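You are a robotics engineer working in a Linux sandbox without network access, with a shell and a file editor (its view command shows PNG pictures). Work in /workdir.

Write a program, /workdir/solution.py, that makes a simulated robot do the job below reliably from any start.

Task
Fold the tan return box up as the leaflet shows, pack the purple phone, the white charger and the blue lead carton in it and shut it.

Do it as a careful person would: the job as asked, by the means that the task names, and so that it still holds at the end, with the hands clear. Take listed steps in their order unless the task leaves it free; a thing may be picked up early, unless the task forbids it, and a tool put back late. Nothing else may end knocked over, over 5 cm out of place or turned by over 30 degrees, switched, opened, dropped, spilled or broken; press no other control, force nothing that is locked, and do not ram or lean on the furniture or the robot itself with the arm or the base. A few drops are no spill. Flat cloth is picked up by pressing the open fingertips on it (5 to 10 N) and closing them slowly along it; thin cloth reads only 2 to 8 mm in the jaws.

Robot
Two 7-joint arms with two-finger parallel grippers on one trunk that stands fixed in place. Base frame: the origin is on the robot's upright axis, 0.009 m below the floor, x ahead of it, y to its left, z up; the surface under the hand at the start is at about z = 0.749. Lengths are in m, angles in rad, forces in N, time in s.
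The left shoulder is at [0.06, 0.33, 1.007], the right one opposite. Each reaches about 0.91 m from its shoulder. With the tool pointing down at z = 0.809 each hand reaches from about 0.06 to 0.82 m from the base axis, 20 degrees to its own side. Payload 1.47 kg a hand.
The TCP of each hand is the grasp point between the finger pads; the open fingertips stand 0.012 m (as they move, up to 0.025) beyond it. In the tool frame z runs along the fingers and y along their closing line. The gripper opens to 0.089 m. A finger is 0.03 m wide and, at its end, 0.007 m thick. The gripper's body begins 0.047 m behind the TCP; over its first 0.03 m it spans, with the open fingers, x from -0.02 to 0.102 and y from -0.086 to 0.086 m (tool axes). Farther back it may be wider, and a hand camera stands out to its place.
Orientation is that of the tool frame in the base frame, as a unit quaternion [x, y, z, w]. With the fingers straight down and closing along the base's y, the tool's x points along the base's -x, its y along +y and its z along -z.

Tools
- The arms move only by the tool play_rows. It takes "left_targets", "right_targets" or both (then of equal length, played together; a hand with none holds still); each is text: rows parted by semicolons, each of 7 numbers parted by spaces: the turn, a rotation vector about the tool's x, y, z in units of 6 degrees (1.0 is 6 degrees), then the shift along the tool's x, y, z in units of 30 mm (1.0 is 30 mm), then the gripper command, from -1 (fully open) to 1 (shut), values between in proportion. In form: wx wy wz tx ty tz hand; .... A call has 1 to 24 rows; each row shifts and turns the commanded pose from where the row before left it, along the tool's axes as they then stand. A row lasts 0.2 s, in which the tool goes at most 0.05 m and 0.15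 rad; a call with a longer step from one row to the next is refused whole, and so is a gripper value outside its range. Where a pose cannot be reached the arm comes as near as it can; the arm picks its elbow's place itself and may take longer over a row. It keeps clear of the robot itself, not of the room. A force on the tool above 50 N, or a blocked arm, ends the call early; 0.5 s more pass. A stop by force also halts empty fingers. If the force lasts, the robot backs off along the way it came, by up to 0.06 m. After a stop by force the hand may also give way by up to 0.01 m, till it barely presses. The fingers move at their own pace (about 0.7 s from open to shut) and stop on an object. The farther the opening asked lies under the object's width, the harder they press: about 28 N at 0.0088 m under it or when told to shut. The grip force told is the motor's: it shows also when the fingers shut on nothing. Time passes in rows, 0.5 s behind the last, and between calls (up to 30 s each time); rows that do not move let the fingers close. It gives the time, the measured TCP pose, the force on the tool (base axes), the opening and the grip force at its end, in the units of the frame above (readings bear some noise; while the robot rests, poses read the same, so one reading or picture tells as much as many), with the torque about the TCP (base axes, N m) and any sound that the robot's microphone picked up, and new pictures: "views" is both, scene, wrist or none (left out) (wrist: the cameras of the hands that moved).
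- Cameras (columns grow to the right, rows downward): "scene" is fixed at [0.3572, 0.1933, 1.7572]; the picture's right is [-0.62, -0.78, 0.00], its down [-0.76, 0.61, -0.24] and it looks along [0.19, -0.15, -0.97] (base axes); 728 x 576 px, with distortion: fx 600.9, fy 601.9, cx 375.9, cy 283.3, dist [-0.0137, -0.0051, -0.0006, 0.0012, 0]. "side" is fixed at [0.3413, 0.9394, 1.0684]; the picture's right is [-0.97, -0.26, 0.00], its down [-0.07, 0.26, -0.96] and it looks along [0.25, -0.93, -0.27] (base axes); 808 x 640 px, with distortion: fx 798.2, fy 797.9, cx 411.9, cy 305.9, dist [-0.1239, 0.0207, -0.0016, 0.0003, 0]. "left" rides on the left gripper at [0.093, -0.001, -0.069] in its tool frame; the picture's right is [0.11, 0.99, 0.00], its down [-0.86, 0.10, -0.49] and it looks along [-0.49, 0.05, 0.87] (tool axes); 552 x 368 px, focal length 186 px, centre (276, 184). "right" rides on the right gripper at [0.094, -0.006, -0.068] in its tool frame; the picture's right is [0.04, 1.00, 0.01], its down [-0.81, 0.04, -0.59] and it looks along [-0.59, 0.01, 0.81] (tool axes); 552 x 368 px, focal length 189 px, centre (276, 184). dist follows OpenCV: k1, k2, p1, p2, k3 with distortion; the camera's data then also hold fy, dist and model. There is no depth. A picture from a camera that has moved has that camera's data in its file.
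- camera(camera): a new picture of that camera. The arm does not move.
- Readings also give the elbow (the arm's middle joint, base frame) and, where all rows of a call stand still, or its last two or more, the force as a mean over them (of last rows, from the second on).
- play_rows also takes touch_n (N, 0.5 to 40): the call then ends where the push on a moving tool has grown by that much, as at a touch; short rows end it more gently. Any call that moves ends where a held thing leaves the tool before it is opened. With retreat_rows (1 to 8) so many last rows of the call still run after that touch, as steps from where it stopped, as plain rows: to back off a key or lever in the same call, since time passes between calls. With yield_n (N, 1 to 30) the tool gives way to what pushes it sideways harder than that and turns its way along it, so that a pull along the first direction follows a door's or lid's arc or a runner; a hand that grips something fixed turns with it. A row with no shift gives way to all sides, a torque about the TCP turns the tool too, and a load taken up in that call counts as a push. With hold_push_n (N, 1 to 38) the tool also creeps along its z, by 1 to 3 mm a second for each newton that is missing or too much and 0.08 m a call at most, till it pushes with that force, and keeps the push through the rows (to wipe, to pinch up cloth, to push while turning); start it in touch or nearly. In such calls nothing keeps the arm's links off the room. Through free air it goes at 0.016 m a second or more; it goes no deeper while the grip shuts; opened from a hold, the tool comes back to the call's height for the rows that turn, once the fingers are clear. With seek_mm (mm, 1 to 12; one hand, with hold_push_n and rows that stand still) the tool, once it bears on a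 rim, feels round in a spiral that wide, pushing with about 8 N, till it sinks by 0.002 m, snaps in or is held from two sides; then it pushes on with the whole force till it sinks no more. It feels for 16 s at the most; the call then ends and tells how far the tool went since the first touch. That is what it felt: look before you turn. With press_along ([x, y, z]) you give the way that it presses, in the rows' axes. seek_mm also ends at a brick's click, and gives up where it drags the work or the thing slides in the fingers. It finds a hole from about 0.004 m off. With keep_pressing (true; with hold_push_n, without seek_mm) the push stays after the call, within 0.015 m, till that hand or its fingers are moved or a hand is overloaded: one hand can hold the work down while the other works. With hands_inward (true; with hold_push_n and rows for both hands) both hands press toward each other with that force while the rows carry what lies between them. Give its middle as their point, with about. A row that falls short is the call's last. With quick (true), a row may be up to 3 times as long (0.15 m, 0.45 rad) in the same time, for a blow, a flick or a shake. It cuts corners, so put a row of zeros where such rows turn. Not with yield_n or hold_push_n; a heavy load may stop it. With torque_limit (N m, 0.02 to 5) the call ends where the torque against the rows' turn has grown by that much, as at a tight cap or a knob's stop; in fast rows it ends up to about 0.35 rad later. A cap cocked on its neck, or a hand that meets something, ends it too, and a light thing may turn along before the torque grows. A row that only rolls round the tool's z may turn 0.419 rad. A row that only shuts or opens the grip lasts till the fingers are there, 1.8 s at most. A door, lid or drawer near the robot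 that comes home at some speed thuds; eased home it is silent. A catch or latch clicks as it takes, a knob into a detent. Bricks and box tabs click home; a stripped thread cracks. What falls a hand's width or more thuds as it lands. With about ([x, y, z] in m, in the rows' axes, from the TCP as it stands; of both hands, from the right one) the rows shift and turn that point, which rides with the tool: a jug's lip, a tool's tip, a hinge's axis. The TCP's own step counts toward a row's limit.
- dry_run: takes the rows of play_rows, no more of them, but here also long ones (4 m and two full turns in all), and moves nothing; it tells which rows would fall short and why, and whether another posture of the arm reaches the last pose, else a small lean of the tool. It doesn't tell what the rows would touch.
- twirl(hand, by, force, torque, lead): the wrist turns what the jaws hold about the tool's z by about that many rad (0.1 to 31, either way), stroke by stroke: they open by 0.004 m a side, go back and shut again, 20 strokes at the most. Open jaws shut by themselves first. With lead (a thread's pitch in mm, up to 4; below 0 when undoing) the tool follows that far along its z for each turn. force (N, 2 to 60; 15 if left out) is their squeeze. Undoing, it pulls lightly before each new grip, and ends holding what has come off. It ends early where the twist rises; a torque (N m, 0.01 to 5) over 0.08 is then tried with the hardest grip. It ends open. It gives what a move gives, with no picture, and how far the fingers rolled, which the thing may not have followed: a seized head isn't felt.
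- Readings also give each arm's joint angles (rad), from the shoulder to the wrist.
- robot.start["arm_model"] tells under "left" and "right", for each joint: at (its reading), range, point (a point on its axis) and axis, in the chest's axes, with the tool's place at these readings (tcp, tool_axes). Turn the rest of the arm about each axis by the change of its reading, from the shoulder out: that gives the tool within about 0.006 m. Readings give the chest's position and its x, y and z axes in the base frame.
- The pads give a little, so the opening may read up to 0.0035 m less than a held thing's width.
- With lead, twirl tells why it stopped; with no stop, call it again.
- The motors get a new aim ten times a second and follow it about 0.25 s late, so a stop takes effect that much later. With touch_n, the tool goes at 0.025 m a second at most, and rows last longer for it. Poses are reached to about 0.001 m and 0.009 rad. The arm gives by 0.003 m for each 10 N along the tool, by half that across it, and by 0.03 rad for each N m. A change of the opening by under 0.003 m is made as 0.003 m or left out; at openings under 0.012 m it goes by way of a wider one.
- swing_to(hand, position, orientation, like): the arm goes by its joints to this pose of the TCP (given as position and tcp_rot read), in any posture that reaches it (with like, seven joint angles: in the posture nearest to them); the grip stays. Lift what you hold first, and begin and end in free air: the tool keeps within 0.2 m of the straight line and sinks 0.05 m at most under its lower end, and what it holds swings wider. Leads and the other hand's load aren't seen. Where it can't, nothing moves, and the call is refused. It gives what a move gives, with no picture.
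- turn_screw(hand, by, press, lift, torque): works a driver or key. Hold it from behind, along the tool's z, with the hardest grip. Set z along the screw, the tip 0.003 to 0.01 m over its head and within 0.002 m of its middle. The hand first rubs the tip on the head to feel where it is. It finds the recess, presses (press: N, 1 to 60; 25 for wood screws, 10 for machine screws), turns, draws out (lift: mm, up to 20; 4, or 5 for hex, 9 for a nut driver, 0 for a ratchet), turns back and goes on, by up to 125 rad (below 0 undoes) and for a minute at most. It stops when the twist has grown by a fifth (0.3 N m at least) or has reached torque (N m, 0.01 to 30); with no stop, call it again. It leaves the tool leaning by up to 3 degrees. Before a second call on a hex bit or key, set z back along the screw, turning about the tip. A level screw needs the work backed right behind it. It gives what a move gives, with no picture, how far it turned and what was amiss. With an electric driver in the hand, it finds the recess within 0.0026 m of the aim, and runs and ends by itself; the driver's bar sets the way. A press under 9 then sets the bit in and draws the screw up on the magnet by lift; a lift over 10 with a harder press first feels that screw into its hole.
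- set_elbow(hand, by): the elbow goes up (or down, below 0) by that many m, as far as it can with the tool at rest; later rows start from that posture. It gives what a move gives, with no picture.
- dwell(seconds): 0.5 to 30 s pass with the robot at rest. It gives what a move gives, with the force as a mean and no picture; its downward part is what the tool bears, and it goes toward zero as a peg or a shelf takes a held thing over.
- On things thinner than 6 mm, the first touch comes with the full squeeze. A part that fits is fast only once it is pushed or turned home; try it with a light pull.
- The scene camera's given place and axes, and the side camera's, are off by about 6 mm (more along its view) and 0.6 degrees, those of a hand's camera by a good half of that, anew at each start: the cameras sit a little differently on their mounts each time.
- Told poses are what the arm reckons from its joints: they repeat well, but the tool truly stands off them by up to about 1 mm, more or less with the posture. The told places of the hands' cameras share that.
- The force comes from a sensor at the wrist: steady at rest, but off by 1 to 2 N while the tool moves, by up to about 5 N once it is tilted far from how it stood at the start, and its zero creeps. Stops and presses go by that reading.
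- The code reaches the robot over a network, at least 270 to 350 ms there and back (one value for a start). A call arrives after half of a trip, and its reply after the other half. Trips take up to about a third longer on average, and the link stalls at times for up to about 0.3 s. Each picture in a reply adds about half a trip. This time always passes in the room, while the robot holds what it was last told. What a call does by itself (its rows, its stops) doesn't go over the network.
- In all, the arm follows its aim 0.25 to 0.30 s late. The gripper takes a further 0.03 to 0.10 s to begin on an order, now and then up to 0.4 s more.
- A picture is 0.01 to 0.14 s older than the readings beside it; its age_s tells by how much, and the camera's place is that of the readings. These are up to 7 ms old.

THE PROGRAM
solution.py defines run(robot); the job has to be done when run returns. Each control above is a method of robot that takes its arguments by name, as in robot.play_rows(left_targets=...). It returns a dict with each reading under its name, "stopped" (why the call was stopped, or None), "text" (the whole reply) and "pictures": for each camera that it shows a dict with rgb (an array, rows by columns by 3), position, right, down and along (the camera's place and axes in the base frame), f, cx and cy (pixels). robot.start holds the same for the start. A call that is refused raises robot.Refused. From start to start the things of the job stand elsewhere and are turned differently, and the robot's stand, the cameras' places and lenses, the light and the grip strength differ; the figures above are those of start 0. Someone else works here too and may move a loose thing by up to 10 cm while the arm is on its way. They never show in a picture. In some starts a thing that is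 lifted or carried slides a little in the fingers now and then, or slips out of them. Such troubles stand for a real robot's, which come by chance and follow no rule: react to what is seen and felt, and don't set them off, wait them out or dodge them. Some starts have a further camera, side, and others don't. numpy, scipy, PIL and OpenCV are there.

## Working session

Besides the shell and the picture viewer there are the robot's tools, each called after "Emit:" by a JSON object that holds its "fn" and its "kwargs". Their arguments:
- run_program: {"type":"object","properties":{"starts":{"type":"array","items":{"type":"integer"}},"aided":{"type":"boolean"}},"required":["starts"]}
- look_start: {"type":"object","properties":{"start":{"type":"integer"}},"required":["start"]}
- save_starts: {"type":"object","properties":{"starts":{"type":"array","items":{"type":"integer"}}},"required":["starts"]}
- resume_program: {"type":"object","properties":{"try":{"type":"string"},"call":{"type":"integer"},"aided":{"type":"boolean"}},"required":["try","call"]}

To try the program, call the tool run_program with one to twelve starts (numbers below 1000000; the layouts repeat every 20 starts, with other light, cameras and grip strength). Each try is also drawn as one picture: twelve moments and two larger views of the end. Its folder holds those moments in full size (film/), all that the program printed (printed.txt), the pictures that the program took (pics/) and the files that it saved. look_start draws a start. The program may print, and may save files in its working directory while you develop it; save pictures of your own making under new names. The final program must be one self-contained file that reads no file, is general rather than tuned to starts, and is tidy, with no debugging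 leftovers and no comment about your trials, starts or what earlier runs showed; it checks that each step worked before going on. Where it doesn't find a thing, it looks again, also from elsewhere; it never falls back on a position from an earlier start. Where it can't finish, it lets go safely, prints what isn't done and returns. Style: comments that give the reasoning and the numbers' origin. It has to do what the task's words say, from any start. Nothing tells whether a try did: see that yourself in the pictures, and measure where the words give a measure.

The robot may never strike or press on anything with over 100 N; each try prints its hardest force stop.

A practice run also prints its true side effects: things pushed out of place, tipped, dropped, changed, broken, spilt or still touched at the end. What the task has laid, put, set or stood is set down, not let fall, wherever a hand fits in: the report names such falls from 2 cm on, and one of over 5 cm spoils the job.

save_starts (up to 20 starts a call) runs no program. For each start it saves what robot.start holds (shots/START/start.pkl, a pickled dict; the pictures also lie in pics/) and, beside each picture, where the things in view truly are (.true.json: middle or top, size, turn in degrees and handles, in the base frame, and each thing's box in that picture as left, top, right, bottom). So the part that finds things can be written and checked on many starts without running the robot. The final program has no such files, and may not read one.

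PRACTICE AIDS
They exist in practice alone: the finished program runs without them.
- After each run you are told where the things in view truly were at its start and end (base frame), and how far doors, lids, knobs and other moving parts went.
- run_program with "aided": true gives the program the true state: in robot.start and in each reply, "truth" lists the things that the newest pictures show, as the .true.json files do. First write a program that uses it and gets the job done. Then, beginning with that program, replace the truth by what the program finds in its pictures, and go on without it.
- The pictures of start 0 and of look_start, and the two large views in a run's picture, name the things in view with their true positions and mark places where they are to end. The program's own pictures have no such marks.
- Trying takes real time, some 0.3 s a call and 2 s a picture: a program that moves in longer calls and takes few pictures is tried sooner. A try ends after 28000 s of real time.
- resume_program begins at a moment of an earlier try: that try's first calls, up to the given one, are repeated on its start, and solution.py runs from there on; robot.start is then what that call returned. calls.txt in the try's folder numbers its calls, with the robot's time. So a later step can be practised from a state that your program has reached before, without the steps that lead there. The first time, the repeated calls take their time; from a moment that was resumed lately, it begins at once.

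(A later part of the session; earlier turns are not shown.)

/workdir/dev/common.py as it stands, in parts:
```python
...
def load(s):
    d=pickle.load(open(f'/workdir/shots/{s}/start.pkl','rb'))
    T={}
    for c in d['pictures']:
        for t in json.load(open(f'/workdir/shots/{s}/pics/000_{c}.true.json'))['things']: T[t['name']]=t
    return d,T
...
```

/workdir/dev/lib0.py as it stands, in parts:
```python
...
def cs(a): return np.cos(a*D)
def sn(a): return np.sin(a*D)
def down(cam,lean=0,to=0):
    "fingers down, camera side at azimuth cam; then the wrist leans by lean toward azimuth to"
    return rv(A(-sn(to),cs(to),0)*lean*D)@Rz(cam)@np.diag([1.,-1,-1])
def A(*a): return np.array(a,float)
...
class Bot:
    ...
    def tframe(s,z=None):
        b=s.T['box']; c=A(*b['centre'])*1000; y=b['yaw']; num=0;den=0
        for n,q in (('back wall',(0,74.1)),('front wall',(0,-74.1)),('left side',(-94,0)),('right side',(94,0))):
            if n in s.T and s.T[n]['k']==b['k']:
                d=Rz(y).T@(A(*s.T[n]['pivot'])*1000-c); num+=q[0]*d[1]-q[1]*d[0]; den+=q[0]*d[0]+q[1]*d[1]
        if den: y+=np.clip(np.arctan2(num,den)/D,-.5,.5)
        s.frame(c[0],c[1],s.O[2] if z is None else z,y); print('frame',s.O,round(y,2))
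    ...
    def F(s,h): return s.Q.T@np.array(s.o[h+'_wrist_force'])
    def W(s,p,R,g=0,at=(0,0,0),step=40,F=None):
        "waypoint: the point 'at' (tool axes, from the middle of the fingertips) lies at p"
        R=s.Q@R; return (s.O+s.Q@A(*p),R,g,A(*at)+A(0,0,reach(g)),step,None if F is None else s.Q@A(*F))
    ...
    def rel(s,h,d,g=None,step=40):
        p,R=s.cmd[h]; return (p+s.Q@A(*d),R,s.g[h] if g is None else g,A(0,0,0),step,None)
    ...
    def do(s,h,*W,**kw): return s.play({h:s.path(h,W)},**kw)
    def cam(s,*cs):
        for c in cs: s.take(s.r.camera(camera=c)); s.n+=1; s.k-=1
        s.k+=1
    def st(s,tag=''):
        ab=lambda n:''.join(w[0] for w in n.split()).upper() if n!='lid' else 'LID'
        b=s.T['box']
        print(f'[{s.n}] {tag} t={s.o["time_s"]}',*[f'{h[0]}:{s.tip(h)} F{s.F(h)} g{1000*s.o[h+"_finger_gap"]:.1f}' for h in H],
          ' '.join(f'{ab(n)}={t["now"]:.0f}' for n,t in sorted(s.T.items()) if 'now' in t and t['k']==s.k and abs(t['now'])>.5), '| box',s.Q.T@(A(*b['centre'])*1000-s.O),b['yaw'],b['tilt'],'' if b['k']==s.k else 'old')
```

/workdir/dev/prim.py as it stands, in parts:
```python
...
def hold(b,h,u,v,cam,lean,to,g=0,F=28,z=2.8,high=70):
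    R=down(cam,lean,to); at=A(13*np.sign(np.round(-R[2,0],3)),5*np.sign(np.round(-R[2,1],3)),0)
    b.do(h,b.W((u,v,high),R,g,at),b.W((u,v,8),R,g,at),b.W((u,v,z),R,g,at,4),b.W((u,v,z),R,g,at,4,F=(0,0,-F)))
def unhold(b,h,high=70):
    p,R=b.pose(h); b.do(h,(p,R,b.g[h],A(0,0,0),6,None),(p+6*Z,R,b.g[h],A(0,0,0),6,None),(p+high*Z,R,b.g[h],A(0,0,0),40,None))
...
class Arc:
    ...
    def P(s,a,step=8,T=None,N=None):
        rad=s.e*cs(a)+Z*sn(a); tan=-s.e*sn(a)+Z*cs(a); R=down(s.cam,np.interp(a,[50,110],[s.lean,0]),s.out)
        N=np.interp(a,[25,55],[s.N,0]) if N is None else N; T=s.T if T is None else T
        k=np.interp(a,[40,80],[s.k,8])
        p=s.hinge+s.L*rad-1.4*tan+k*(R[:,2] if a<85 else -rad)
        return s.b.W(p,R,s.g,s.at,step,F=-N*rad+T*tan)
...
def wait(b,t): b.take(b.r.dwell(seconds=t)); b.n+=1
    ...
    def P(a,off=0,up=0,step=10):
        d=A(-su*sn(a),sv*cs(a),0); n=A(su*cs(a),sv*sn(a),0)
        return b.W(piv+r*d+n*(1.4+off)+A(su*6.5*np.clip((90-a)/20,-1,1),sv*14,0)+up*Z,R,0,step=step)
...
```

```bash
cd /workdir
cat >> dev/prim.py <<'E'
def lidup(b,h,cam):
    Y=A(0,1,0); R=down(cam)
    rad=lambda a:Y*cs(a)+Z*sn(a); P=lambda a:A(0,74.1,1.4)+175.8*rad(a)+7*Z
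    b.do(h,b.W(P(0)+45*Z+6*Y,R,44),b.W(P(0)+6*Y,R,44,step=15),b.W(P(0),R,30),b.W(P(0),R,18),b.W(P(0),R,8)); b.do(h,b.rel(h,(0,0,0),0)); b.st('grip')
    b.do(h,*[b.W(P(a),R,0,step=15,F=4*rad(a)) for a in (0,10,20,30,40,50)]); b.st(50)
    b.do(h,*[b.W(P(a),R,0,step=15,F=4*rad(a)) for a in (60,70,80,90,99)]); b.st(90); wait(b,2)
    b.do(h,*[b.W(P(a),R,0,step=15) for a in (85,70,55,42)]); wait(b,2); b.st('back'); b.do(h,b.rel(h,(0,0,0),30)); b.do(h,b.rel(h,(0,0,40))); b.st('free')
E
cat > dev/e2.py <<'E'
def run(robot):
    b=Bot(robot); b.cam('left'); b.tframe(749); W=b.W; h='right'
    b.do(h,b.rel(h,(0,0,90))); hold(b,'right',0,-15,0,18,-90,F=20,high=70); b.cam('left','side'); b.tframe(); lidup(b,'left',360); b.cam('side')
    b.do('left',W((0,330,200),down(360),30)); unhold(b,'right',100)
    b.do(h,W((-100,-300,130),down(0),88)); b.cam(h); b.do(h,W((20,-290,90),down(0),88)); b.cam(h,'scene'); print(b.T['purple phone'])
E
cat dev/lib0.py dev/prim.py dev/e2.py > solution.py
```

```text
(no output)
```

Emit:
{"fn": "resume_program", "kwargs": {"try": "043_start0", "call": 182, "aided": true}}

```text
start 0: the program ran to its end; ended at 452 s after 22 calls; force stops 0; side effects: none; picture: runs/044_start0/film.png
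truly, at the start (base frame, m): tan return box middle [0.558, 0.165, 0.751], turned 2.0 degrees; purple phone middle [0.631, -0.121, 0.784], turned 4.0 degrees; tan return box inside top [0.558, 0.166, 0.752], turned 2.0 degrees; white charger middle [0.559, -0.155, 0.766], turned 148.0 degrees; blue lead carton middle [0.484, -0.155, 0.765], turned 112.0 degrees; tan return box back wall middle [0.555, 0.258, 0.751], turned to -0.0 degrees (shut 90.0, open 0.0); tan return box right back ear middle [0.668, 0.26, 0.751], turned to 0.0 degrees (shut 90.0, open 0.0); tan return box lid middle [0.553, 0.346, 0.751], turned to 0.0 degrees (shut 90.0, open 0.0); tan return box right lid wing middle [0.656, 0.351, 0.751], turned to 0.0 degrees (shut 90.0, open 0.0); tan return box right side middle [0.671, 0.168, 0.751], turned to 0.0 degrees (shut 90.0, open 0.0); tan return box left back ear middle [0.443, 0.254, 0.751], turned to 0.0 degrees (shut 90.0, open 0.0); red job board middle [0.564, -0.139, 0.762], turned -74.0 degrees; tan return box left lid wing middle [0.449, 0.345, 0.751], turned to 0.0 degrees (shut 90.0, open 0.0); tan return box lid flap middle [0.55, 0.429, 0.751], turned to 0.0 degrees (shut 90.0, open 0.0); tan return box left side middle [0.445, 0.161, 0.751], turned to 0.0 degrees (shut 90.0, open 0.0); tan return box front wall middle [0.561, 0.071, 0.751], turned to -0.0 degrees (shut 90.0, open 0.0)
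truly, at the end (base frame, m): tan return box middle [0.55, 0.16, 0.751], turned 1.0 degrees; purple phone middle [0.631, -0.121, 0.784], turned 4.0 degrees; tan return box inside top [0.55, 0.161, 0.752], turned 1.0 degrees; white charger middle [0.559, -0.155, 0.766], turned 148.0 degrees; blue lead carton middle [0.484, -0.155, 0.765], turned 112.0 degrees; red job board middle [0.564, -0.139, 0.762], turned -74.0 degrees; tan return box lid flap middle [0.546, 0.37, 0.883], turned to 20.0 degrees (shut 90.0, open 0.0); tan return box wall top middle [0.552, 0.089, 0.789], turned to 85.2 degrees (shut 90.0, open 0.0); tan return box lid middle [0.547, 0.313, 0.823], turned to 0.4 degrees (shut 90.0, open 0.0); tan return box front wall middle [0.552, 0.085, 0.77], turned to 89.2 degrees (shut 90.0, open 0.0); tan return box inner wall middle [0.552, 0.092, 0.771], turned to 93.7 degrees (shut 90.0, open 0.0); tan return box left lid wing middle [0.45, 0.305, 0.834], turned to 55.4 degrees (shut 90.0, open 0.0); tan return box right lid wing middle [0.644, 0.308, 0.834], turned to 58.7 degrees (shut 90.0, open 0.0); tan return box right side middle [0.645, 0.162, 0.77], turned to 88.5 degrees (shut 90.0, open 0.0); tan return box back wall middle [0.549, 0.248, 0.764], turned to 42.3 degrees (shut 90.0, open 0.0); tan return box left side middle [0.457, 0.158, 0.77], turned to 91.8 degrees (shut 90.0, open 0.0)
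truly, parts that move: tan return box back wall turns from 90 (shut) to 0 (open) degrees: -0 at the start, -0.1 to 90.7 on the way, 42.3 at the end; tan return box right back ear turns from 90 (shut) to 0 (open) degrees: 0 at the start, 0 to 90.1 on the way, 88.6 at the end; tan return box lid turns from 90 (shut) to 0 (open) degrees: 0 at the start, 0 to 10.8 on the way, 0.4 at the end; tan return box right lid wing turns from 90 (shut) to 0 (open) degrees: 0 at the start, 0 to 109.1 on the way, 58.7 at the end; tan return box right side turns from 90 (shut) to 0 (open) degrees: 0 at the start, 0 to 88.5 on the way, 88.5 at the end; tan return box left back ear turns from 90 (shut) to 0 (open) degrees: 0 at the start, 0 to 90.8 on the way, 90.8 at the end; tan return box left lid wing turns from 90 (shut) to 0 (open) degrees: 0 at the start, 0 to 103.3 on the way, 55.4 at the end; tan return box lid flap turns from 90 (shut) to 0 (open) degrees: 0 at the start, -10.4 to 106.6 on the way, 20 at the end
frame [552. 162. 749.] 1.3
   off right [ -4.3  -3.1 -24.2]
frame [549. 158. 749.] 1.5
[7] grip t=421.5 l:[ -0.8 250.6   9. ] F[-0.8  3.   1.4] g3.3 r:[ 4.6 -5.7  2.8] F[-6.5 -4.6 28.4] g0.0 FW=89 IW=94 LBE=91 LLW=55 LS=92 LF=90 RBE=88 RS=88 WT=85 | box [0. 0. 2.] 1.0 0 
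[8] 50 t=425.6 l:[ -0.3 188.6 142.6] F[-1.5 -1.5 -4.4] g3.3 r:[ 4.9 -5.4  2.9] F[-5.6 -3.7 27.8] g0.0 BW=41 FW=89 IW=94 LBE=91 LLW=55 LS=92 LID=11 LF=38 RBE=88 RS=88 WT=85 | box [0. 1. 2.] 1.0 0 
[9] 90 t=429.2 l:[  0.1  47.8 182.6] F[-3.6  3.4 -8.9] g3.3 r:[ 5.7 -4.9  2.9] F[-4.1 -2.3 26.9] g0.0 BW=91 FW=89 IW=94 LBE=91 LS=92 LID=10 LF=-10 RBE=90 RLW=59 RS=88 WT=85 | box [1. 1. 2.] 1.0 0 
[12] back t=438.6 l:[  0.8 205.2 128.3] F[2.8 0.7 1. ] g3.3 r:[ 5.8 -4.6  2.9] F[-3.6 -1.8 26.8] g0.0 BW=41 FW=89 IW=94 LBE=91 LLW=55 LS=92 LID=2 LF=47 RBE=89 RS=88 WT=85 | box [1. 1. 2.] 1.0 0 
[14] free t=441.5 l:[ -0.1 205.2 164.9] F[-0.3  0.4  0.1] g30.0 r:[ 5.8 -4.6  2.9] F[-3.1 -1.4 26.1] g0.0 BW=42 FW=89 IW=94 LBE=91 LLW=55 LS=92 LF=20 RBE=89 RS=88 WT=85 | box [1. 1. 2.] 1.0 0 
{'name': 'purple phone', 'centre': [0.631, -0.121, 0.784], 'size': [0.057, 0.122, 0.008], 'yaw': 4.0, 'tilt': 90, 'foot_top_z': [0.755, 0.812], 'k': 21}
```

```bash
cd /workdir
./v - 'pics.*(right|side|scene)' 3 1.0 0 0 808 600
```

```text
5 (1200, 2424, 3)
```

View /workdir/dev/a.png

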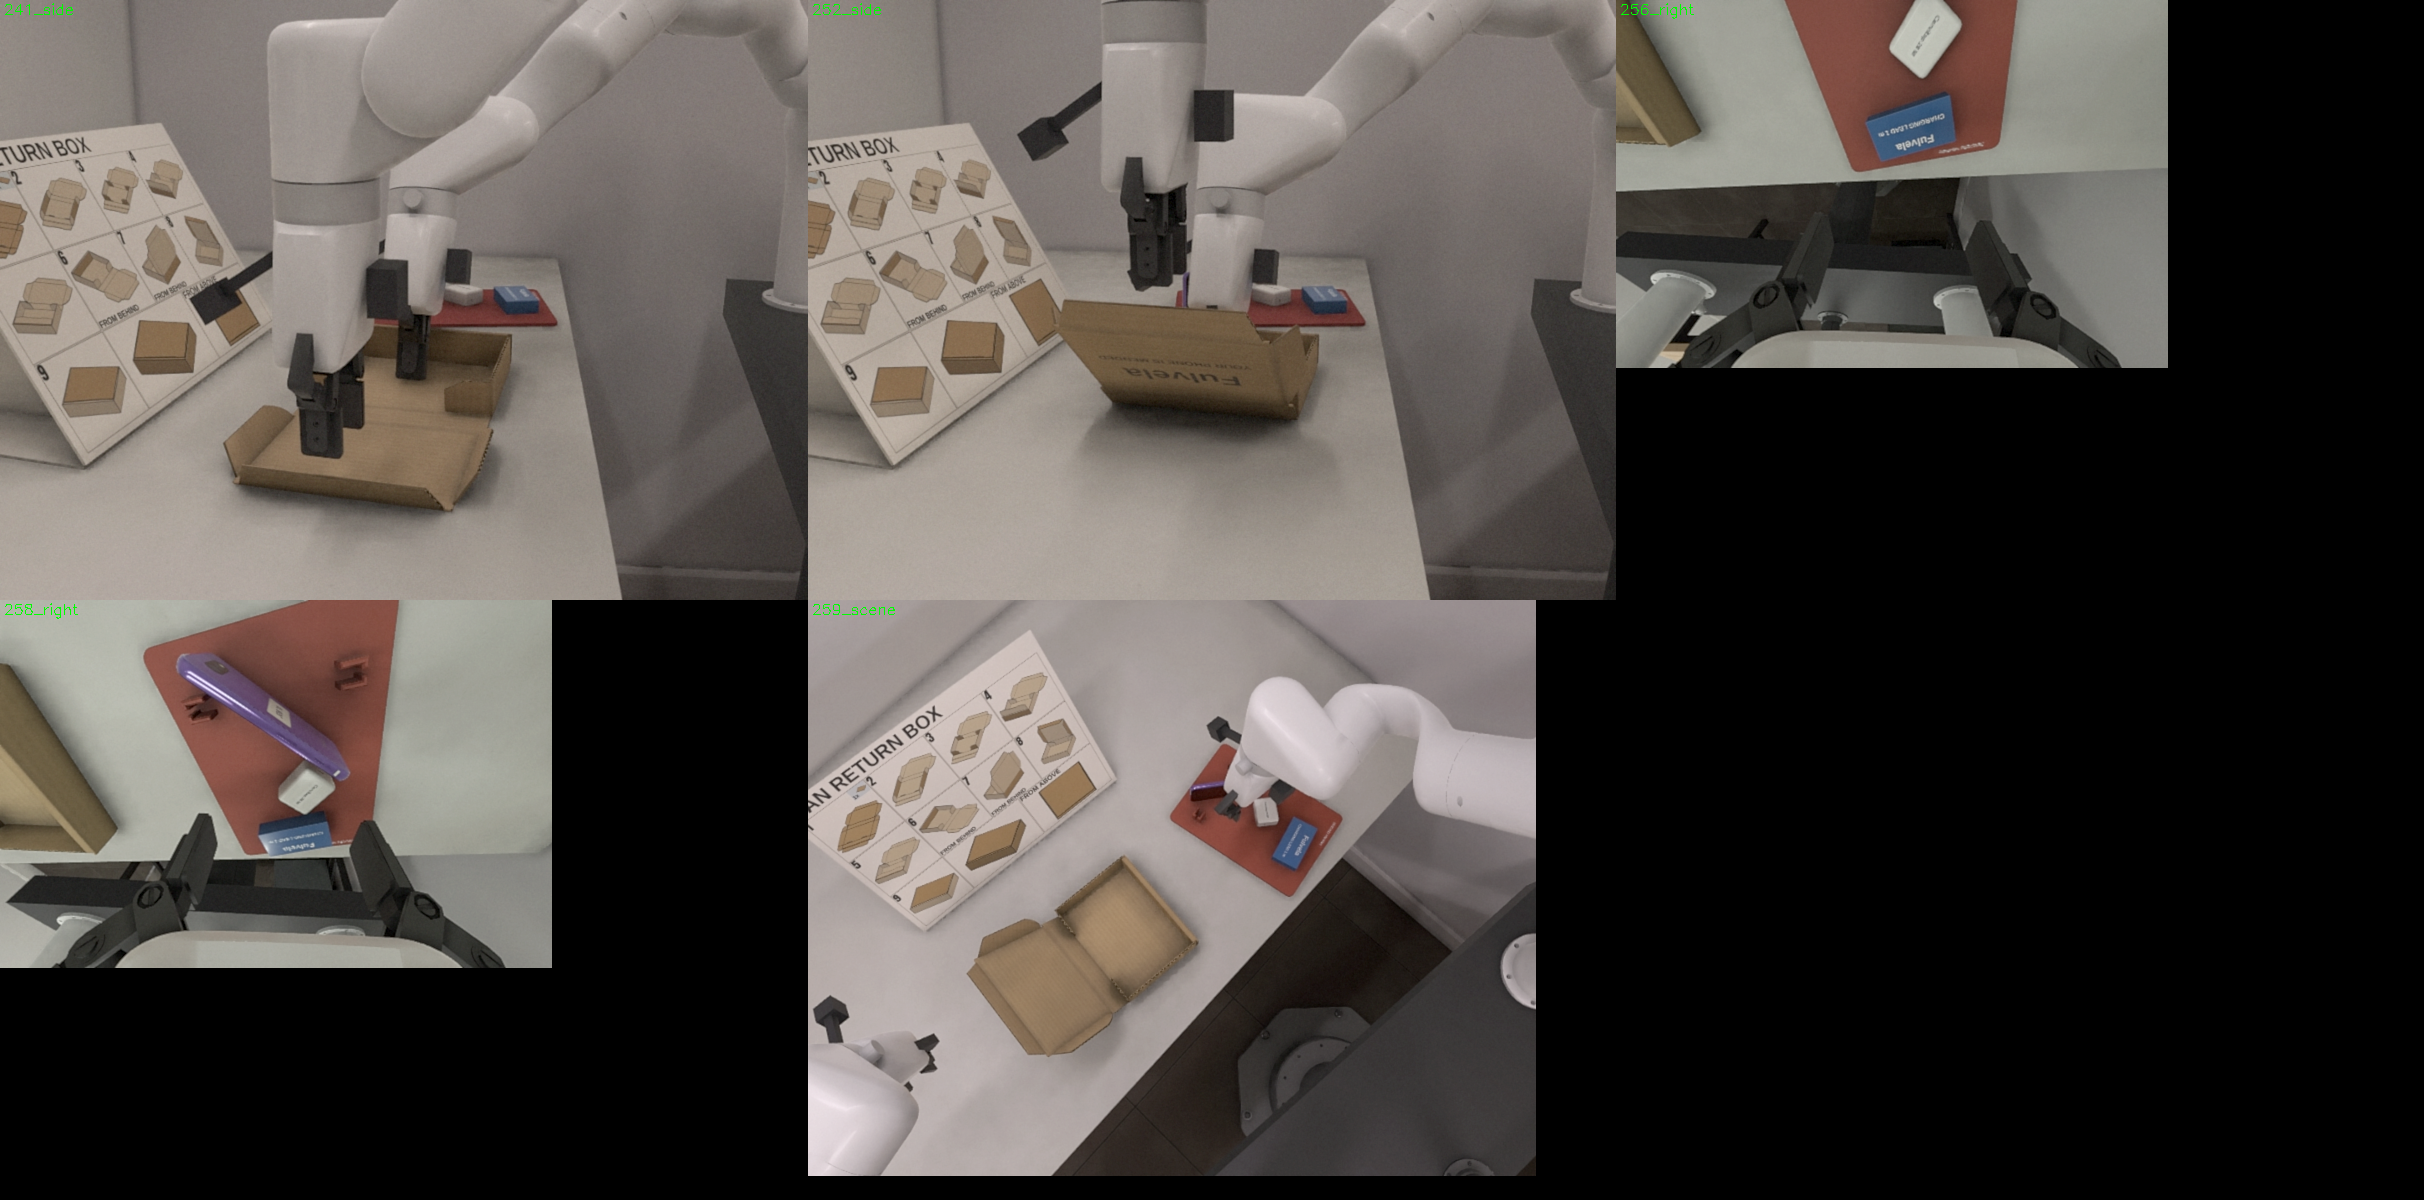

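```bash
cd /workdir && python3 -c "
import json,numpy as np
p=json.load(open('runs/044_start0/pics/258_right.json'))
print(p.keys())
P=[]
for x,y in ((180,62),(345,174)):
    d=np.array(p['along'])+(x-p['cx'])/p['f']*np.array(p['right'])+(y-p['cy'])/p['f']*np.array(p['down']); o=np.array(p['position']); P.append(o+d*(.808-o[2])/d[2])
print(P,(P[0]+P[1])/2,np.degrees(np.arctan2(*(P[0]-P[1])[1::-1])))
"; grep -n . runs/044_start0/calls.txt | tail -24 | paste - - - -
cat >> dev/prim.py <<'E'
def lidup(b,h,cam):
    Y=A(0,1,0); R=down(cam); sg=np.sign(R[1,1])
    rad=lambda a:Y*cs(a)+Z*sn(a); P=lambda a:A(0,74.1,1.4)+175.8*rad(a)
    G=lambda a,g=0,lean=0,d=0*Z,F=None,step=15:b.W(P(a)+d,down(cam,lean,-90),g,(0,0,7),step,F)
    O=lambda a,k,lean,step=15:b.W(P(a)+1.4*Y,down(cam,lean,-90),64,(0,sg*32,-k),step)
    b.do(h,G(0,44,0,45*Z+6*Y,step=40),G(0,44,0,6*Y),G(0,30),G(0,18),G(0,8)); b.do(h,b.rel(h,(0,0,0),0)); b.st('grip')
    b.do(h,*[G(a,0,l,F=4*rad(a)) for a,l in ((0,0),(10,0),(20,0),(30,0),(40,6),(50,14),(60,22))]); b.st(60)
    b.do(h,O(60,-7,22),O(60,-7,22),O(60,-7,22),O(60,4,18,6),O(62,14,0,6)); b.st('slid')
    b.do(h,*[O(a,16,0) for a in (72,82,91,99)]); b.st(90); wait(b,2)
    b.do(h,*[O(a,16,0,25) for a in (85,70,55,44)]); b.st('back'); b.do(h,b.rel(h,(0,4,60))); b.st('free')
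def pack(b,h,name,c,az,w,z,to,taz):
    c=b.Q.T@(A(*c)-b.O); R=down(az); W=b.W; g=w+16; yaw=np.arctan2(b.Q[1,0],b.Q[0,0])/D; R=down(az-yaw)
    b.do(h,W((*c[:2],110),R,g),W((*c[:2],6+z),R,g,step=20)); F0=b.F(h); b.do(h,b.rel(h,(0,0,0),max(w-4,0))); b.st('grip'); g=b.g[h]; print('grip',b.o[h+'_gripper_force'])
    b.do(h,W((*c[:2],75+z),R,g,step=20)); print('weight',b.F(h)-F0); R=down(taz)
    b.do(h,W((*to,75+z),R,g),W((*to,10+z),R,g,step=20),W((*to,2.8+z),R,g,step=3)); b.st('down')
E
cat > dev/e2.py <<'E'
def run(robot):
    b=Bot(robot); b.cam('left'); b.tframe(749); W=b.W; h='right'
    b.do(h,b.rel(h,(0,0,90))); hold(b,'right',0,0,0,15,-90,F=20,high=70); b.cam('left'); b.tframe(); lidup(b,'left',360)
    b.do('left',W((0,330,200),down(360),30)); unhold(b,'right',100); b.cam('scene'); b.tframe()
    pack(b,h,'purple phone',(631,-121,784),58,8,38,(0,-52),0)
    sg=np.sign(down(0)[1,1]); foot=A(0,-48,2.8)
    def O(a,k,g): return W(foot+57*A(0,cs(a),sn(a))-k*Z,down(0,min(90-a,12),90),g,(0,sg*g/2,0),5)
    b.do(h,O(90,19,16),O(90,19,16),O(80,17,18),O(68,14,20),O(55,12,22),O(42,10,24),O(30,8,26),O(20,7,28)); b.st('20'); b.cam(h); print(b.T['purple phone'])
    b.do(h,O(12,6,30),W(foot+A(0,64,6),down(0,12,90),30,(0,sg*15,0),3)); print(b.T['purple phone']); b.do(h,b.rel(h,(0,0,100))); b.cam(h); b.tframe()
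    pack(b,h,'white charger',(559,-155,766),-32,37,4,(46,36),0); b.do(h,b.rel(h,(0,0,0),43)); b.do(h,b.rel(h,(0,0,100)))
    pack(b,h,'blue lead carton',(484,-155,765),-68,46,4,(-32,40),90-90); b.cam(h)
E
python3 -c "
import json
for t in json.load(open('shots/0/pics/000_scene.true.json'))['things']:
    if not t['name'].startswith('tan'): print(t)"
```

```text
dict_keys(['position', 'right', 'down', 'along', 'f', 'cx', 'cy', 'age_s'])
[array([ 0.66337043, -0.07218206,  0.808     ]), array([ 0.60389235, -0.17161885,  0.808     ])] [ 0.63363139 -0.12190046  0.808     ] 59.11425766949867
181:181 409.5 s play_rows	182:182 409.8 s camera	183:183 410.4 s camera	184:184 412.2 s play_rows
185:185 416.3 s play_rows	186:186 416.6 s camera	187:187 417.1 s camera	188:188 420.2 s play_rows
189:189 421.5 s play_rows	190:190 425.6 s play_rows	191:191 429.2 s play_rows	192:192 432.1 s dwell
193:193 435.7 s play_rows	194:194 438.6 s dwell	195:195 440.5 s play_rows	196:196 441.5 s play_rows
197:197 441.9 s camera	198:198 443.9 s play_rows	199:199 446.6 s play_rows	200:200 449.0 s play_rows
201:201 449.4 s camera	202:202 451.3 s play_rows	203:203 451.7 s camera	204:204 452.2 s camera
{'name': 'purple phone', 'centre': [0.631, -0.121, 0.784], 'size': [0.057, 0.122, 0.008], 'yaw': 4.0, 'tilt': 90, 'foot_top_z': [0.755, 0.812], 'box': [382, 176, 453, 202]}
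{'name': 'white charger', 'centre': [0.559, -0.155, 0.766], 'size': [0.046, 0.037, 0.022], 'yaw': 148.0, 'tilt': 0, 'foot_top_z': [0.755, 0.777], 'box': [445, 197, 471, 226]}
{'name': 'blue lead carton', 'centre': [0.484, -0.155, 0.765], 'size': [0.082, 0.046, 0.019], 'yaw': 112.0, 'tilt': 0, 'foot_top_z': [0.755, 0.774], 'box': [463, 217, 499, 272]}
{'name': 'red job board', 'centre': [0.564, -0.139, 0.762], 'size': [0.177, 0.256, 0.026], 'yaw': -74.0, 'tilt': 0, 'foot_top_z': [0.749, 0.775], 'box': [362, 144, 521, 297]}
```

```bash
cd /workdir && cat >> dev/e2.py <<'E'
    b.do(h,b.rel(h,(0,0,0),51)); b.do(h,b.rel(h,(0,0,100))); b.cam(h)
E
cat dev/lib0.py dev/prim.py dev/e2.py > solution.py
```

```text
(no output)
```

Emit:
{"fn": "resume_program", "kwargs": {"try": "043_start0", "call": 182, "aided": true}}

```text
start 0: the program ran to its end; ended at 491 s after 38 calls; force stops 0; side effects: pc charger was dropped, not set down; white charger was let fall 6 cm into its place; picture: runs/045_start0/film.png
truly, at the start (base frame, m): tan return box middle [0.558, 0.165, 0.751], turned 2.0 degrees; purple phone middle [0.631, -0.121, 0.784], turned 4.0 degrees; tan return box inside top [0.558, 0.166, 0.752], turned 2.0 degrees; white charger middle [0.559, -0.155, 0.766], turned 148.0 degrees; blue lead carton middle [0.484, -0.155, 0.765], turned 112.0 degrees; tan return box back wall middle [0.555, 0.258, 0.751], turned to -0.0 degrees (shut 90.0, open 0.0); tan return box right back ear middle [0.668, 0.26, 0.751], turned to 0.0 degrees (shut 90.0, open 0.0); tan return box lid middle [0.553, 0.346, 0.751], turned to 0.0 degrees (shut 90.0, open 0.0); tan return box right lid wing middle [0.656, 0.351, 0.751], turned to 0.0 degrees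 (shut 90.0, open 0.0); tan return box right side middle [0.671, 0.168, 0.751], turned to 0.0 degrees (shut 90.0, open 0.0); tan return box left back ear middle [0.443, 0.254, 0.751], turned to 0.0 degrees (shut 90.0, open 0.0); red job board middle [0.564, -0.139, 0.762], turned -74.0 degrees; tan return box left lid wing middle [0.449, 0.345, 0.751], turned to 0.0 degrees (shut 90.0, open 0.0); tan return box lid flap middle [0.55, 0.429, 0.751], turned to 0.0 degrees (shut 90.0, open 0.0); tan return box left side middle [0.445, 0.161, 0.751], turned to 0.0 degrees (shut 90.0, open 0.0); tan return box front wall middle [0.561, 0.071, 0.751], turned to -0.0 degrees (shut 90.0, open 0.0)
truly, at the end (base frame, m): tan return box middle [0.55, 0.158, 0.751], turned 1.0 degrees; purple phone middle [0.551, 0.124, 0.756], turned 91.0 degrees; tan return box inside top [0.55, 0.16, 0.752], turned 1.0 degrees; white charger middle [0.593, 0.195, 0.763], turned -103.0 degrees; blue lead carton middle [0.516, 0.197, 0.762], turned -179.0 degrees; tan return box left back ear middle [0.477, 0.227, 0.769], turned to 90.8 degrees (shut 90.0, open 0.0); tan return box left side middle [0.457, 0.156, 0.77], turned to 91.8 degrees (shut 90.0, open 0.0); tan return box back wall middle [0.548, 0.251, 0.755], turned to 13.5 degrees (shut 90.0, open 0.0); tan return box wall top middle [0.551, 0.087, 0.789], turned to 85.2 degrees (shut 90.0, open 0.0); tan return box right back ear middle [0.621, 0.231, 0.77], turned to 88.4 degrees (shut 90.0, open 0.0); tan return box inner wall middle [0.551, 0.091, 0.771], turned to 93.7 degrees (shut 90.0, open 0.0); tan return box front wall middle [0.552, 0.084, 0.77], turned to 89.2 degrees (shut 90.0, open 0.0); tan return box right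 side middle [0.644, 0.16, 0.77], turned to 88.5 degrees (shut 90.0, open 0.0); tan return box lid middle [0.546, 0.337, 0.773], turned to -2.0 degrees (shut 90.0, open 0.0); tan return box left lid wing middle [0.449, 0.335, 0.785], turned to 55.4 degrees (shut 90.0, open 0.0); tan return box right front ear middle [0.622, 0.089, 0.77], turned to 89.5 degrees (shut 90.0, open 0.0)
truly, parts that move: tan return box back wall turns from 90 (shut) to 0 (open) degrees: -0 at the start, -0 to 52.4 on the way, 13.5 at the end; tan return box right back ear turns from 90 (shut) to 0 (open) degrees: 0 at the start, 0 to 88.5 on the way, 88.4 at the end; tan return box lid turns from 90 (shut) to 0 (open) degrees: 0 at the start, -2 to 10.5 on the way, -2 at the end; tan return box right lid wing turns from 90 (shut) to 0 (open) degrees: 0 at the start, 0 to 58.7 on the way, 58.7 at the end; tan return box right side turns from 90 (shut) to 0 (open) degrees: 0 at the start, 0 to 88.5 on the way, 88.5 at the end; tan return box left back ear turns from 90 (shut) to 0 (open) degrees: 0 at the start, 0 to 90.8 on the way, 90.8 at the end; tan return box left lid wing turns from 90 (shut) to 0 (open) degrees: 0 at the start, 0 to 55.4 on the way, 55.4 at the end; tan return box lid flap turns from 90 (shut) to 0 (open) degrees: 0 at the start, 0 to 114.7 on the way, 61.6 at the end
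 21.6
weight [-0.1 -0.4 -1.5]
[19] down t=451.6 l:[ -3.1 327.5 200.2] F[ 0.3  0.4 -0.2] g30.0 r:[ -0.1 -51.8  40.2] F[-0.9 -0.5  0. ] g8.3 BW=13 FW=89 IW=94 LBE=91 LS=92 LID=-2 LF=62 RBE=88 RLW=59 RS=88 WT=85 | box [0. 0. 2.] 1.0 0 
   note: ['right hand out of reach, approached as far as the arm can: row 16 (row 16: the arm is stretched; short by 0.005 m and 0.0 rad)']
   off right [-0.9 -4.   7.2]
[20] 20 t=456.2 l:[ -3.1 327.5 200.2] F[ 0.1  0.6 -0.2] g30.0 r:[ -0.8 -12.   25.4] F[-0.5 -0.2 -0.4] g28.7 BW=14 FW=89 IW=94 LBE=91 LLW=55 LS=92 LID=-2 LF=62 RBE=88 RS=88 WT=85 | box [-0. -2.  2.] 1.0 0 
{'name': 'purple phone', 'centre': [0.551, 0.124, 0.756], 'size': [0.057, 0.122, 0.008], 'yaw': 91.0, 'tilt': 180, 'foot_top_z': [0.752, 0.761], 'k': 22}
   note: ['right hand out of reach, approached as far as the arm can: row 2 (row 2: the arm is stretched; short by 0.005 m and 0.0 rad)']
   off right [ -1.4 -12.3   9.1]
{'name': 'purple phone', 'centre': [0.551, 0.124, 0.756], 'size': [0.057, 0.122, 0.008], 'yaw': 91.0, 'tilt': 180, 'foot_top_z': [0.752, 0.761], 'k': 23}
   note: ['right hand out of reach, approached as far as the arm can: row 1 (row 1: the arm is stretched; short by 0.011 m and 0.0 rad)']
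   off right [ -1.   -1.4 -79.5]
frame [550. 158. 749.] 1.34
[26] grip t=466.4 l:[ -1.1 329.3 200.2] F[ 0.3  0.6 -0.3] g30.0 r:[   2.4 -313.6   10. ] F[-0.5 -0.4 -0.1] g37.3 BW=14 FW=89 IW=94 LLW=55 LID=-2 LF=62 RFE=90 RLW=59 RS=88 WT=85 | box [0. 0. 2.] 1.0 0 
grip 18.5
weight [ 0.1  0.1 -0.5]
   note: ['right hand out of reach, approached as far as the arm can: row 9 (row 9: the arm is stretched; short by 0.04 m and 0.07 rad)']
   off right [ -4.6 -40.2  72.5]
[28] down t=472.0 l:[ -1.1 329.5 200.3] F[ 0.3  0.7 -0.1] g30.0 r:[40.5 -4.  79.6] F[-0.5 -0.3 -0.6] g37.3 BW=14 FW=89 IW=94 LBE=91 LS=92 LF=62 RBE=88 RFE=90 RLW=59 RS=88 WT=85 | box [0. 0. 2.] 1.0 0 
   note: ['right hand out of reach, approached as far as the arm can: row 1 (row 1: the arm is stretched; short by 0.012 m and 0.0 rad)']
   off right [ -1.1  -1.  -76. ]
[32] grip t=481.0 l:[ -1.2 329.6 200.3] F[ 0.4  0.5 -0.1] g30.0 r:[ -72.9 -311.3    8.1] F[-0.4 -0.4 -0.1] g45.5 BW=14 FW=89 IW=94 LLW=55 LS=92 LID=-2 LF=62 RFE=90 RLW=59 WT=85 | box [0. 0. 2.] 1.0 0 
grip 8.2
weight [ 0.1  0.2 -0.4]
[34] down t=486.9 l:[ -1.4 329.2 200.3] F[0.  0.5 0. ] g30.0 r:[-31.6  40.    9.1] F[-1.8 -2.   4.4] g45.5 BW=14 FW=89 IW=94 LBE=91 LLW=55 LS=92 LID=-2 RBE=88 RFE=90 RS=88 WT=85 | box [0. 0. 2.] 1.0 0
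```

```bash
cd /workdir && ./p | head -14 | cut -c1-200; tail -1 runs/045_start0/calls.txt
cat >> dev/prim.py <<'E'
def lidup(b,h,cam,a0=0):
    Y=A(0,1,0); R=down(cam); sg=np.sign(R[1,1])
    rad=lambda a:Y*cs(a)+Z*sn(a); P=lambda a:A(0,74.1,1.4)+175.8*rad(a)
    G=lambda a,g=0,lean=0,d=0*Z,F=None,step=15:b.W(P(a)+d,down(cam,lean,-90),g,(0,0,7),step,F)
    b.do(h,G(a0,44,0,45*Z+6*Y,step=40),G(a0,44,0,6*Y),G(a0,30),G(a0,18),G(a0,8)); b.do(h,b.rel(h,(0,0,0),0)); b.st('grip')
    b.do(h,*[G(a,0,l,F=4*rad(a),step=25) for a,l in ((a0,0),(20,0),(35,0),(50,0),(65,0),(80,0),(90,0),(98,0))]); b.st(90); wait(b,2)
    b.do(h,*[G(a,0,l,step=25) for a,l in ((85,0),(70,0),(55,10),(42,25),(32,42))]); wait(b,2); b.st('rebent')
    b.do(h,*[G(a,0,l,step=25) for a,l in ((40,25),(48,12))]); wait(b,2); b.st('back'); b.do(h,b.rel(h,(0,0,0),30)); b.do(h,b.rel(h,(0,0,40))); b.st('free')
def wings(b,lean=32,s=95,r=20):
    def P(su,bw,lid,w,dv=0,F=0,out=0,up=0,step=15):
        a=bw+lid; n=A(0,-sn(a),cs(a)); p=A(0,74.1+dv,1.4)+38*A(0,cs(bw),sn(bw))+s*A(0,cs(a),sn(a))+r*sn(w)*n+A(su*(91+r*cs(w)+out),0,up)
        R=down(450 if su>0 else -90,lean,90-90*su); at=A(15*np.sign(R[1,0]),-6*su*np.sign(R[0,1]),0)
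        return b.W(p,R,0,at,step,A(-su*F,0,0))
    def go(*L): b.go([P(1,*a) for a in L],[P(-1,*a) for a in L])
    go((48,0,57,0,0,30,50,40)); go((48,0,57,0,0,30),(48,0,57,0,0,4),(48,0,78,0,4,0,0,4),(48,0,100,0,8,0,0,4)); b.st('squeezed'); b.cam('scene','side')
    go((62,0,100,0,8),(76,4,100,-1,8),(90,10,100,-5,8)); b.st('up')
    go((90,25,100,-11,8),(90,40,100,-17,8)); b.st(40); b.cam('scene','side')
    go((90,52,100,-21,8,0,0,8)); b.st(52)
    go((90,64,100,-24,8,0,0,8)); b.st(64)
    go((90,64,90,-24,0,0,0,5),(90,64,80,-24,0,20,0,5)); b.cam('scene','side'); wait(b,2); b.st('free')
E
cat > dev/e2.py <<'E'
def run(robot):
    b=Bot(robot); b.cam('scene'); b.tframe(749); W=b.W; h='right'
    hold(b,'right',0,-15,0,22,-90,F=16,high=70,z=11); b.cam('left'); b.tframe(); lidup(b,'left',360,12)
    b.do('left',W((120,250,220),down(450))); unhold(b,'right',100); b.do(h,W((-150,0,150),down(-90))); b.cam('scene'); b.tframe(); wings(b)
E
cat dev/lib0.py dev/prim.py dev/e2.py > solution.py
```

```text
runs/045_start0/
frame [552. 162. 749.] 1.3
   off right [ -3.9  -2.9 -24.4]
frame [549. 158. 749.] 1.34
[6] grip t=420.6 l:[ -1.2 250.6   8.6] F[-0.   3.1  1.9] g2.6 r:[3.3 9.3 2.7] F[-7.2 -4.8 27.6] g0.0 FW=89 IW=94 LBE=91 LLW=55 LS=92 LF=90 RBE=88 RS=88 WT=85 | box [0. 0. 2.] 1.0 0 
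[7] 60 t=425.3 l:[  1.3 161.5 159.9] F[-1.3 -2.  -6. ] g3.3 r:[ 4.7 10.8  2.7] F[-3.4 -0.6 25.3] g0.0 BW=52 FW=89 IW=94 LBE=91 LLW=55 LS=92 LID=10 LF=50 RBE=88 RS=88 WT=85 | box [1. 2. 2.] 1.0 0 
[8] slid t=428.2 l:[  0.8 127.6 143.8] F[0.4 2.6 2.5] g64.4 r:[ 4.7 10.8  2.7] F[-3.4 -1.5 25.6] g0.0 BW=42 FW=89 IW=94 LBE=91 LLW=55 LS=92 LID=10 LF=115 RBE=88 RS=88 WT=85 | box [1. 2. 2.] 1.0 0 
   note: ['left hand out of reach, approached as far as the arm can: row 6 (row 6: the arm would meet the other arm; short by 0.01 m and 0.0 rad)']
   off left [-0.6 48.1  0.4]
[9] 90 t=430.2 l:[  0.5  64.  159.4] F[ 0.2  0.9 -0.2] g63.7 r:[ 4.7 10.8  2.7] F[-3.7 -0.9 25.7] g0.0 BW=13 FW=89 IW=94 LBE=91 LLW=55 LS=92 LID=-2 RBE=88 RLW=59 RS=88 WT=85 | box [1. 2. 2.] 1.0 0 
   note: ['left hand out of reach, approached as far as the arm can: row 1 (row 1: the arm would meet the other arm; short by 0.005 m and 0.0 rad)']
   off left [   3.3 -105.8   52.2]
[11] back t=434.2 l:[  0.8  64.  159.7] F[ 0.   1.3 -0.1] g63.7 r:[ 4.8 10.8  2.7] F[-3.8 -0.3 25.5] g0.0 BW=13 FW=89 IW=94 LBE=91 LLW=55 LS=92 LID=-2 RBE=88 RLW=59 RS=88 WT=85 | box [1. 2. 2.] 1.0 0 
[12] free t=435.5 l:[  0.6  67.3 218.7] F[ 0.4  0.4 -0.5] g64.0 r:[ 4.8 10.9  2.7] F[-3.  -0.4 25.1] g0.0 BW=13 FW=89 IW=94 LBE=91 LLW=55 LS=92 LID=-2 RBE=88 RLW=59 RS=88 WT=85 | box [1. 2. 2.] 1.0 0 
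220 491.1 s camera
```

Emit:
{"fn": "resume_program", "kwargs": {"try": "045_start0", "call": 219, "aided": true}}

```text
start 0: the program ran to its end; ended at 549 s after 34 calls; force stops 0; side effects: none; picture: runs/046_start0/film.png
truly, at the start (base frame, m): tan return box middle [0.558, 0.165, 0.751], turned 2.0 degrees; purple phone middle [0.631, -0.121, 0.784], turned 4.0 degrees; tan return box inside top [0.558, 0.166, 0.752], turned 2.0 degrees; white charger middle [0.559, -0.155, 0.766], turned 148.0 degrees; blue lead carton middle [0.484, -0.155, 0.765], turned 112.0 degrees; tan return box back wall middle [0.555, 0.258, 0.751], turned to -0.0 degrees (shut 90.0, open 0.0); tan return box right back ear middle [0.668, 0.26, 0.751], turned to 0.0 degrees (shut 90.0, open 0.0); tan return box lid middle [0.553, 0.346, 0.751], turned to 0.0 degrees (shut 90.0, open 0.0); tan return box right lid wing middle [0.656, 0.351, 0.751], turned to 0.0 degrees (shut 90.0, open 0.0); tan return box right side middle [0.671, 0.168, 0.751], turned to 0.0 degrees (shut 90.0, open 0.0); tan return box left back ear middle [0.443, 0.254, 0.751], turned to 0.0 degrees (shut 90.0, open 0.0); red job board middle [0.564, -0.139, 0.762], turned -74.0 degrees; tan return box left lid wing middle [0.449, 0.345, 0.751], turned to 0.0 degrees (shut 90.0, open 0.0); tan return box lid flap middle [0.55, 0.429, 0.751], turned to 0.0 degrees (shut 90.0, open 0.0); tan return box left side middle [0.445, 0.161, 0.751], turned to 0.0 degrees (shut 90.0, open 0.0); tan return box front wall middle [0.561, 0.071, 0.751], turned to -0.0 degrees (shut 90.0, open 0.0)
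truly, at the end (base frame, m): tan return box middle [0.551, 0.158, 0.751], turned 1.0 degrees; purple phone middle [0.551, 0.122, 0.756], turned 91.0 degrees; tan return box inside top [0.551, 0.159, 0.752], turned 1.0 degrees; white charger middle [0.559, -0.155, 0.766], turned 148.0 degrees; blue lead carton middle [0.514, 0.198, 0.762], turned -179.0 degrees; tan return box left side middle [0.457, 0.157, 0.77], turned to 91.1 degrees (shut 90.0, open 0.0); tan return box right lid wing middle [0.646, 0.304, 0.835], turned to 58.7 degrees (shut 90.0, open 0.0); tan return box wall top middle [0.552, 0.087, 0.789], turned to 85.2 degrees (shut 90.0, open 0.0); tan return box left back ear middle [0.478, 0.227, 0.769], turned to 90.1 degrees (shut 90.0, open 0.0); tan return box right back ear middle [0.623, 0.23, 0.77], turned to 88.6 degrees (shut 90.0, open 0.0); tan return box inner wall middle [0.552, 0.091, 0.771], turned to 93.7 degrees (shut 90.0, open 0.0); tan return box front wall middle [0.552, 0.083, 0.77], turned to 89.2 degrees (shut 90.0, open 0.0); tan return box lid middle [0.549, 0.309, 0.825], turned to 0.6 degrees (shut 90.0, open 0.0); tan return box right side middle [0.645, 0.159, 0.77], turned to 88.5 degrees (shut 90.0, open 0.0); tan return box lid flap middle [0.548, 0.359, 0.887], turned to 46.3 degrees (shut 90.0, open 0.0); tan return box back wall middle [0.55, 0.246, 0.764], turned to 43.3 degrees (shut 90.0, open 0.0)
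truly, parts that move: tan return box back wall turns from 90 (shut) to 0 (open) degrees: -0 at the start, -0 to 90.7 on the way, 43.3 at the end; tan return box right back ear turns from 90 (shut) to 0 (open) degrees: 0 at the start, 0 to 90.1 on the way, 88.6 at the end; tan return box lid turns from 90 (shut) to 0 (open) degrees: 0 at the start, -2 to 10.5 on the way, 0.6 at the end; tan return box right lid wing turns from 90 (shut) to 0 (open) degrees: 0 at the start, 0 to 58.7 on the way, 58.7 at the end; tan return box right side turns from 90 (shut) to 0 (open) degrees: 0 at the start, 0 to 88.5 on the way, 88.5 at the end; tan return box left back ear turns from 90 (shut) to 0 (open) degrees: 0 at the start, 0 to 90.8 on the way, 90.1 at the end; tan return box left lid wing turns from 90 (shut) to 0 (open) degrees: 0 at the start, 0 to 55.4 on the way, 55.4 at the end; tan return box lid flap turns from 90 (shut) to 0 (open) degrees: 0 at the start, -8.8 to 114.7 on the way, 46.3 at the end
nd out of reach, approached as far as the arm can: row 1 (row 1: the arm would meet the other arm; short by 0.008 m and 0.035 rad)']
   stopped: stopped in row 1 (left hand): the arm was blocked (arm near the other arm); the commanded pose is now the measured one
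[22] up t=533.1 l:[126.8 196.9 190.2] F[ 0.4  0.3 -0.3] g0.0 r:[-144.3   64.2  154. ] F[-0.7 -0.6 -0.3] g0.0 BW=43 FW=89 IW=94 LBE=90 LLW=55 LS=91 LID=1 LF=46 RBE=89 RLW=59 WT=85 | box [0. 0. 2.] 1.0 0 
   note: ['left hand out of reach, approached as far as the arm can: row 3 (row 3: the arm is stretched; short by 0.015 m and 0.017 rad)']
   off left [ 22.3 202.6  86.6]
   off right [-30.6  67.2  42.1]
[23] 40 t=534.7 l:[120.2 168.9 179.3] F[ 0.3  0.6 -0.2] g0.0 r:[-119.6   31.3  137.1] F[-1.  -0.7 -0.5] g0.0 BW=43 FW=89 IW=94 LBE=90 LLW=55 LS=91 LID=1 LF=46 RBE=89 RLW=59 WT=85 | box [0. 0. 2.] 1.0 0 
   note: ['left hand out of reach, approached as far as the arm can: row 6 (row 6: the arm is stretched; short by 0.008 m and 0.017 rad)']
   note: ['left hand out of reach, approached as far as the arm can: row 2 (row 2: the arm is stretched; short by 0.006 m and 0.017 rad)']
   off left [ 15.8 175.2  81.7]
   off right [-17.4  47.1  34. ]
[27] 52 t=539.1 l:[112.3 126.6 157.4] F[ 0.5  0.4 -0.5] g0.0 r:[-105.5   -3.9  112.7] F[-1.1 -0.8 -0.8] g0.0 BW=43 FW=89 IW=94 LBE=90 LLW=55 LS=91 LID=1 LF=46 RBE=89 RLW=59 WT=85 | box [0. 0. 2.] 1.0 0 
   note: ['left hand out of reach, approached as far as the arm can: row 3 (row 3: the arm is stretched; short by 0.008 m and 0.0 rad)']
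   note: ['left hand out of reach, approached as far as the arm can: row 2 (row 2: the arm is stretched; short by 0.007 m and 0.017 rad)']
   off left [ 11.6 163.2  88. ]
   off right [-11.9  39.8  36.8]
[29] 64 t=541.8 l:[107.5 104.3 144.9] F[ 0.1  0.6 -0.4] g0.0 r:[-99.8 -21.1  96.9] F[-1.1 -0.7 -0.6] g0.0 FW=89 IW=94 LBE=90 LLW=55 LS=91 LID=1 LF=46 RBE=89 RLW=59 RS=88 WT=85 | box [0. 0. 2.] 1.0 0 
   note: ['left hand out of reach, approached as far as the arm can: row 4 (row 4: the arm is stretched; short by 0.005 m and 0.017 rad)']
   note: ['left hand out of reach, approached as far as the arm can: row 3 (row 3: the arm is stretched; short by 0.006 m and 0.0 rad)']
   off left [-22.9 142.1  74.7]
   off right [21.7 24.  23.8]
[34] free t=548.8 l:[102.2  83.5 133. ] F[ 0.1  0.5 -0.4] g0.0 r:[-98.3 -35.1  83.5] F[-1.1 -0.7 -0.8] g0.0 BW=43 FW=89 IW=94 LBE=90 LS=91 LID=1 LF=46 RBE=89 RLW=59 RS=88 WT=85 | box [0. 0. 2.] 1.0 0
```

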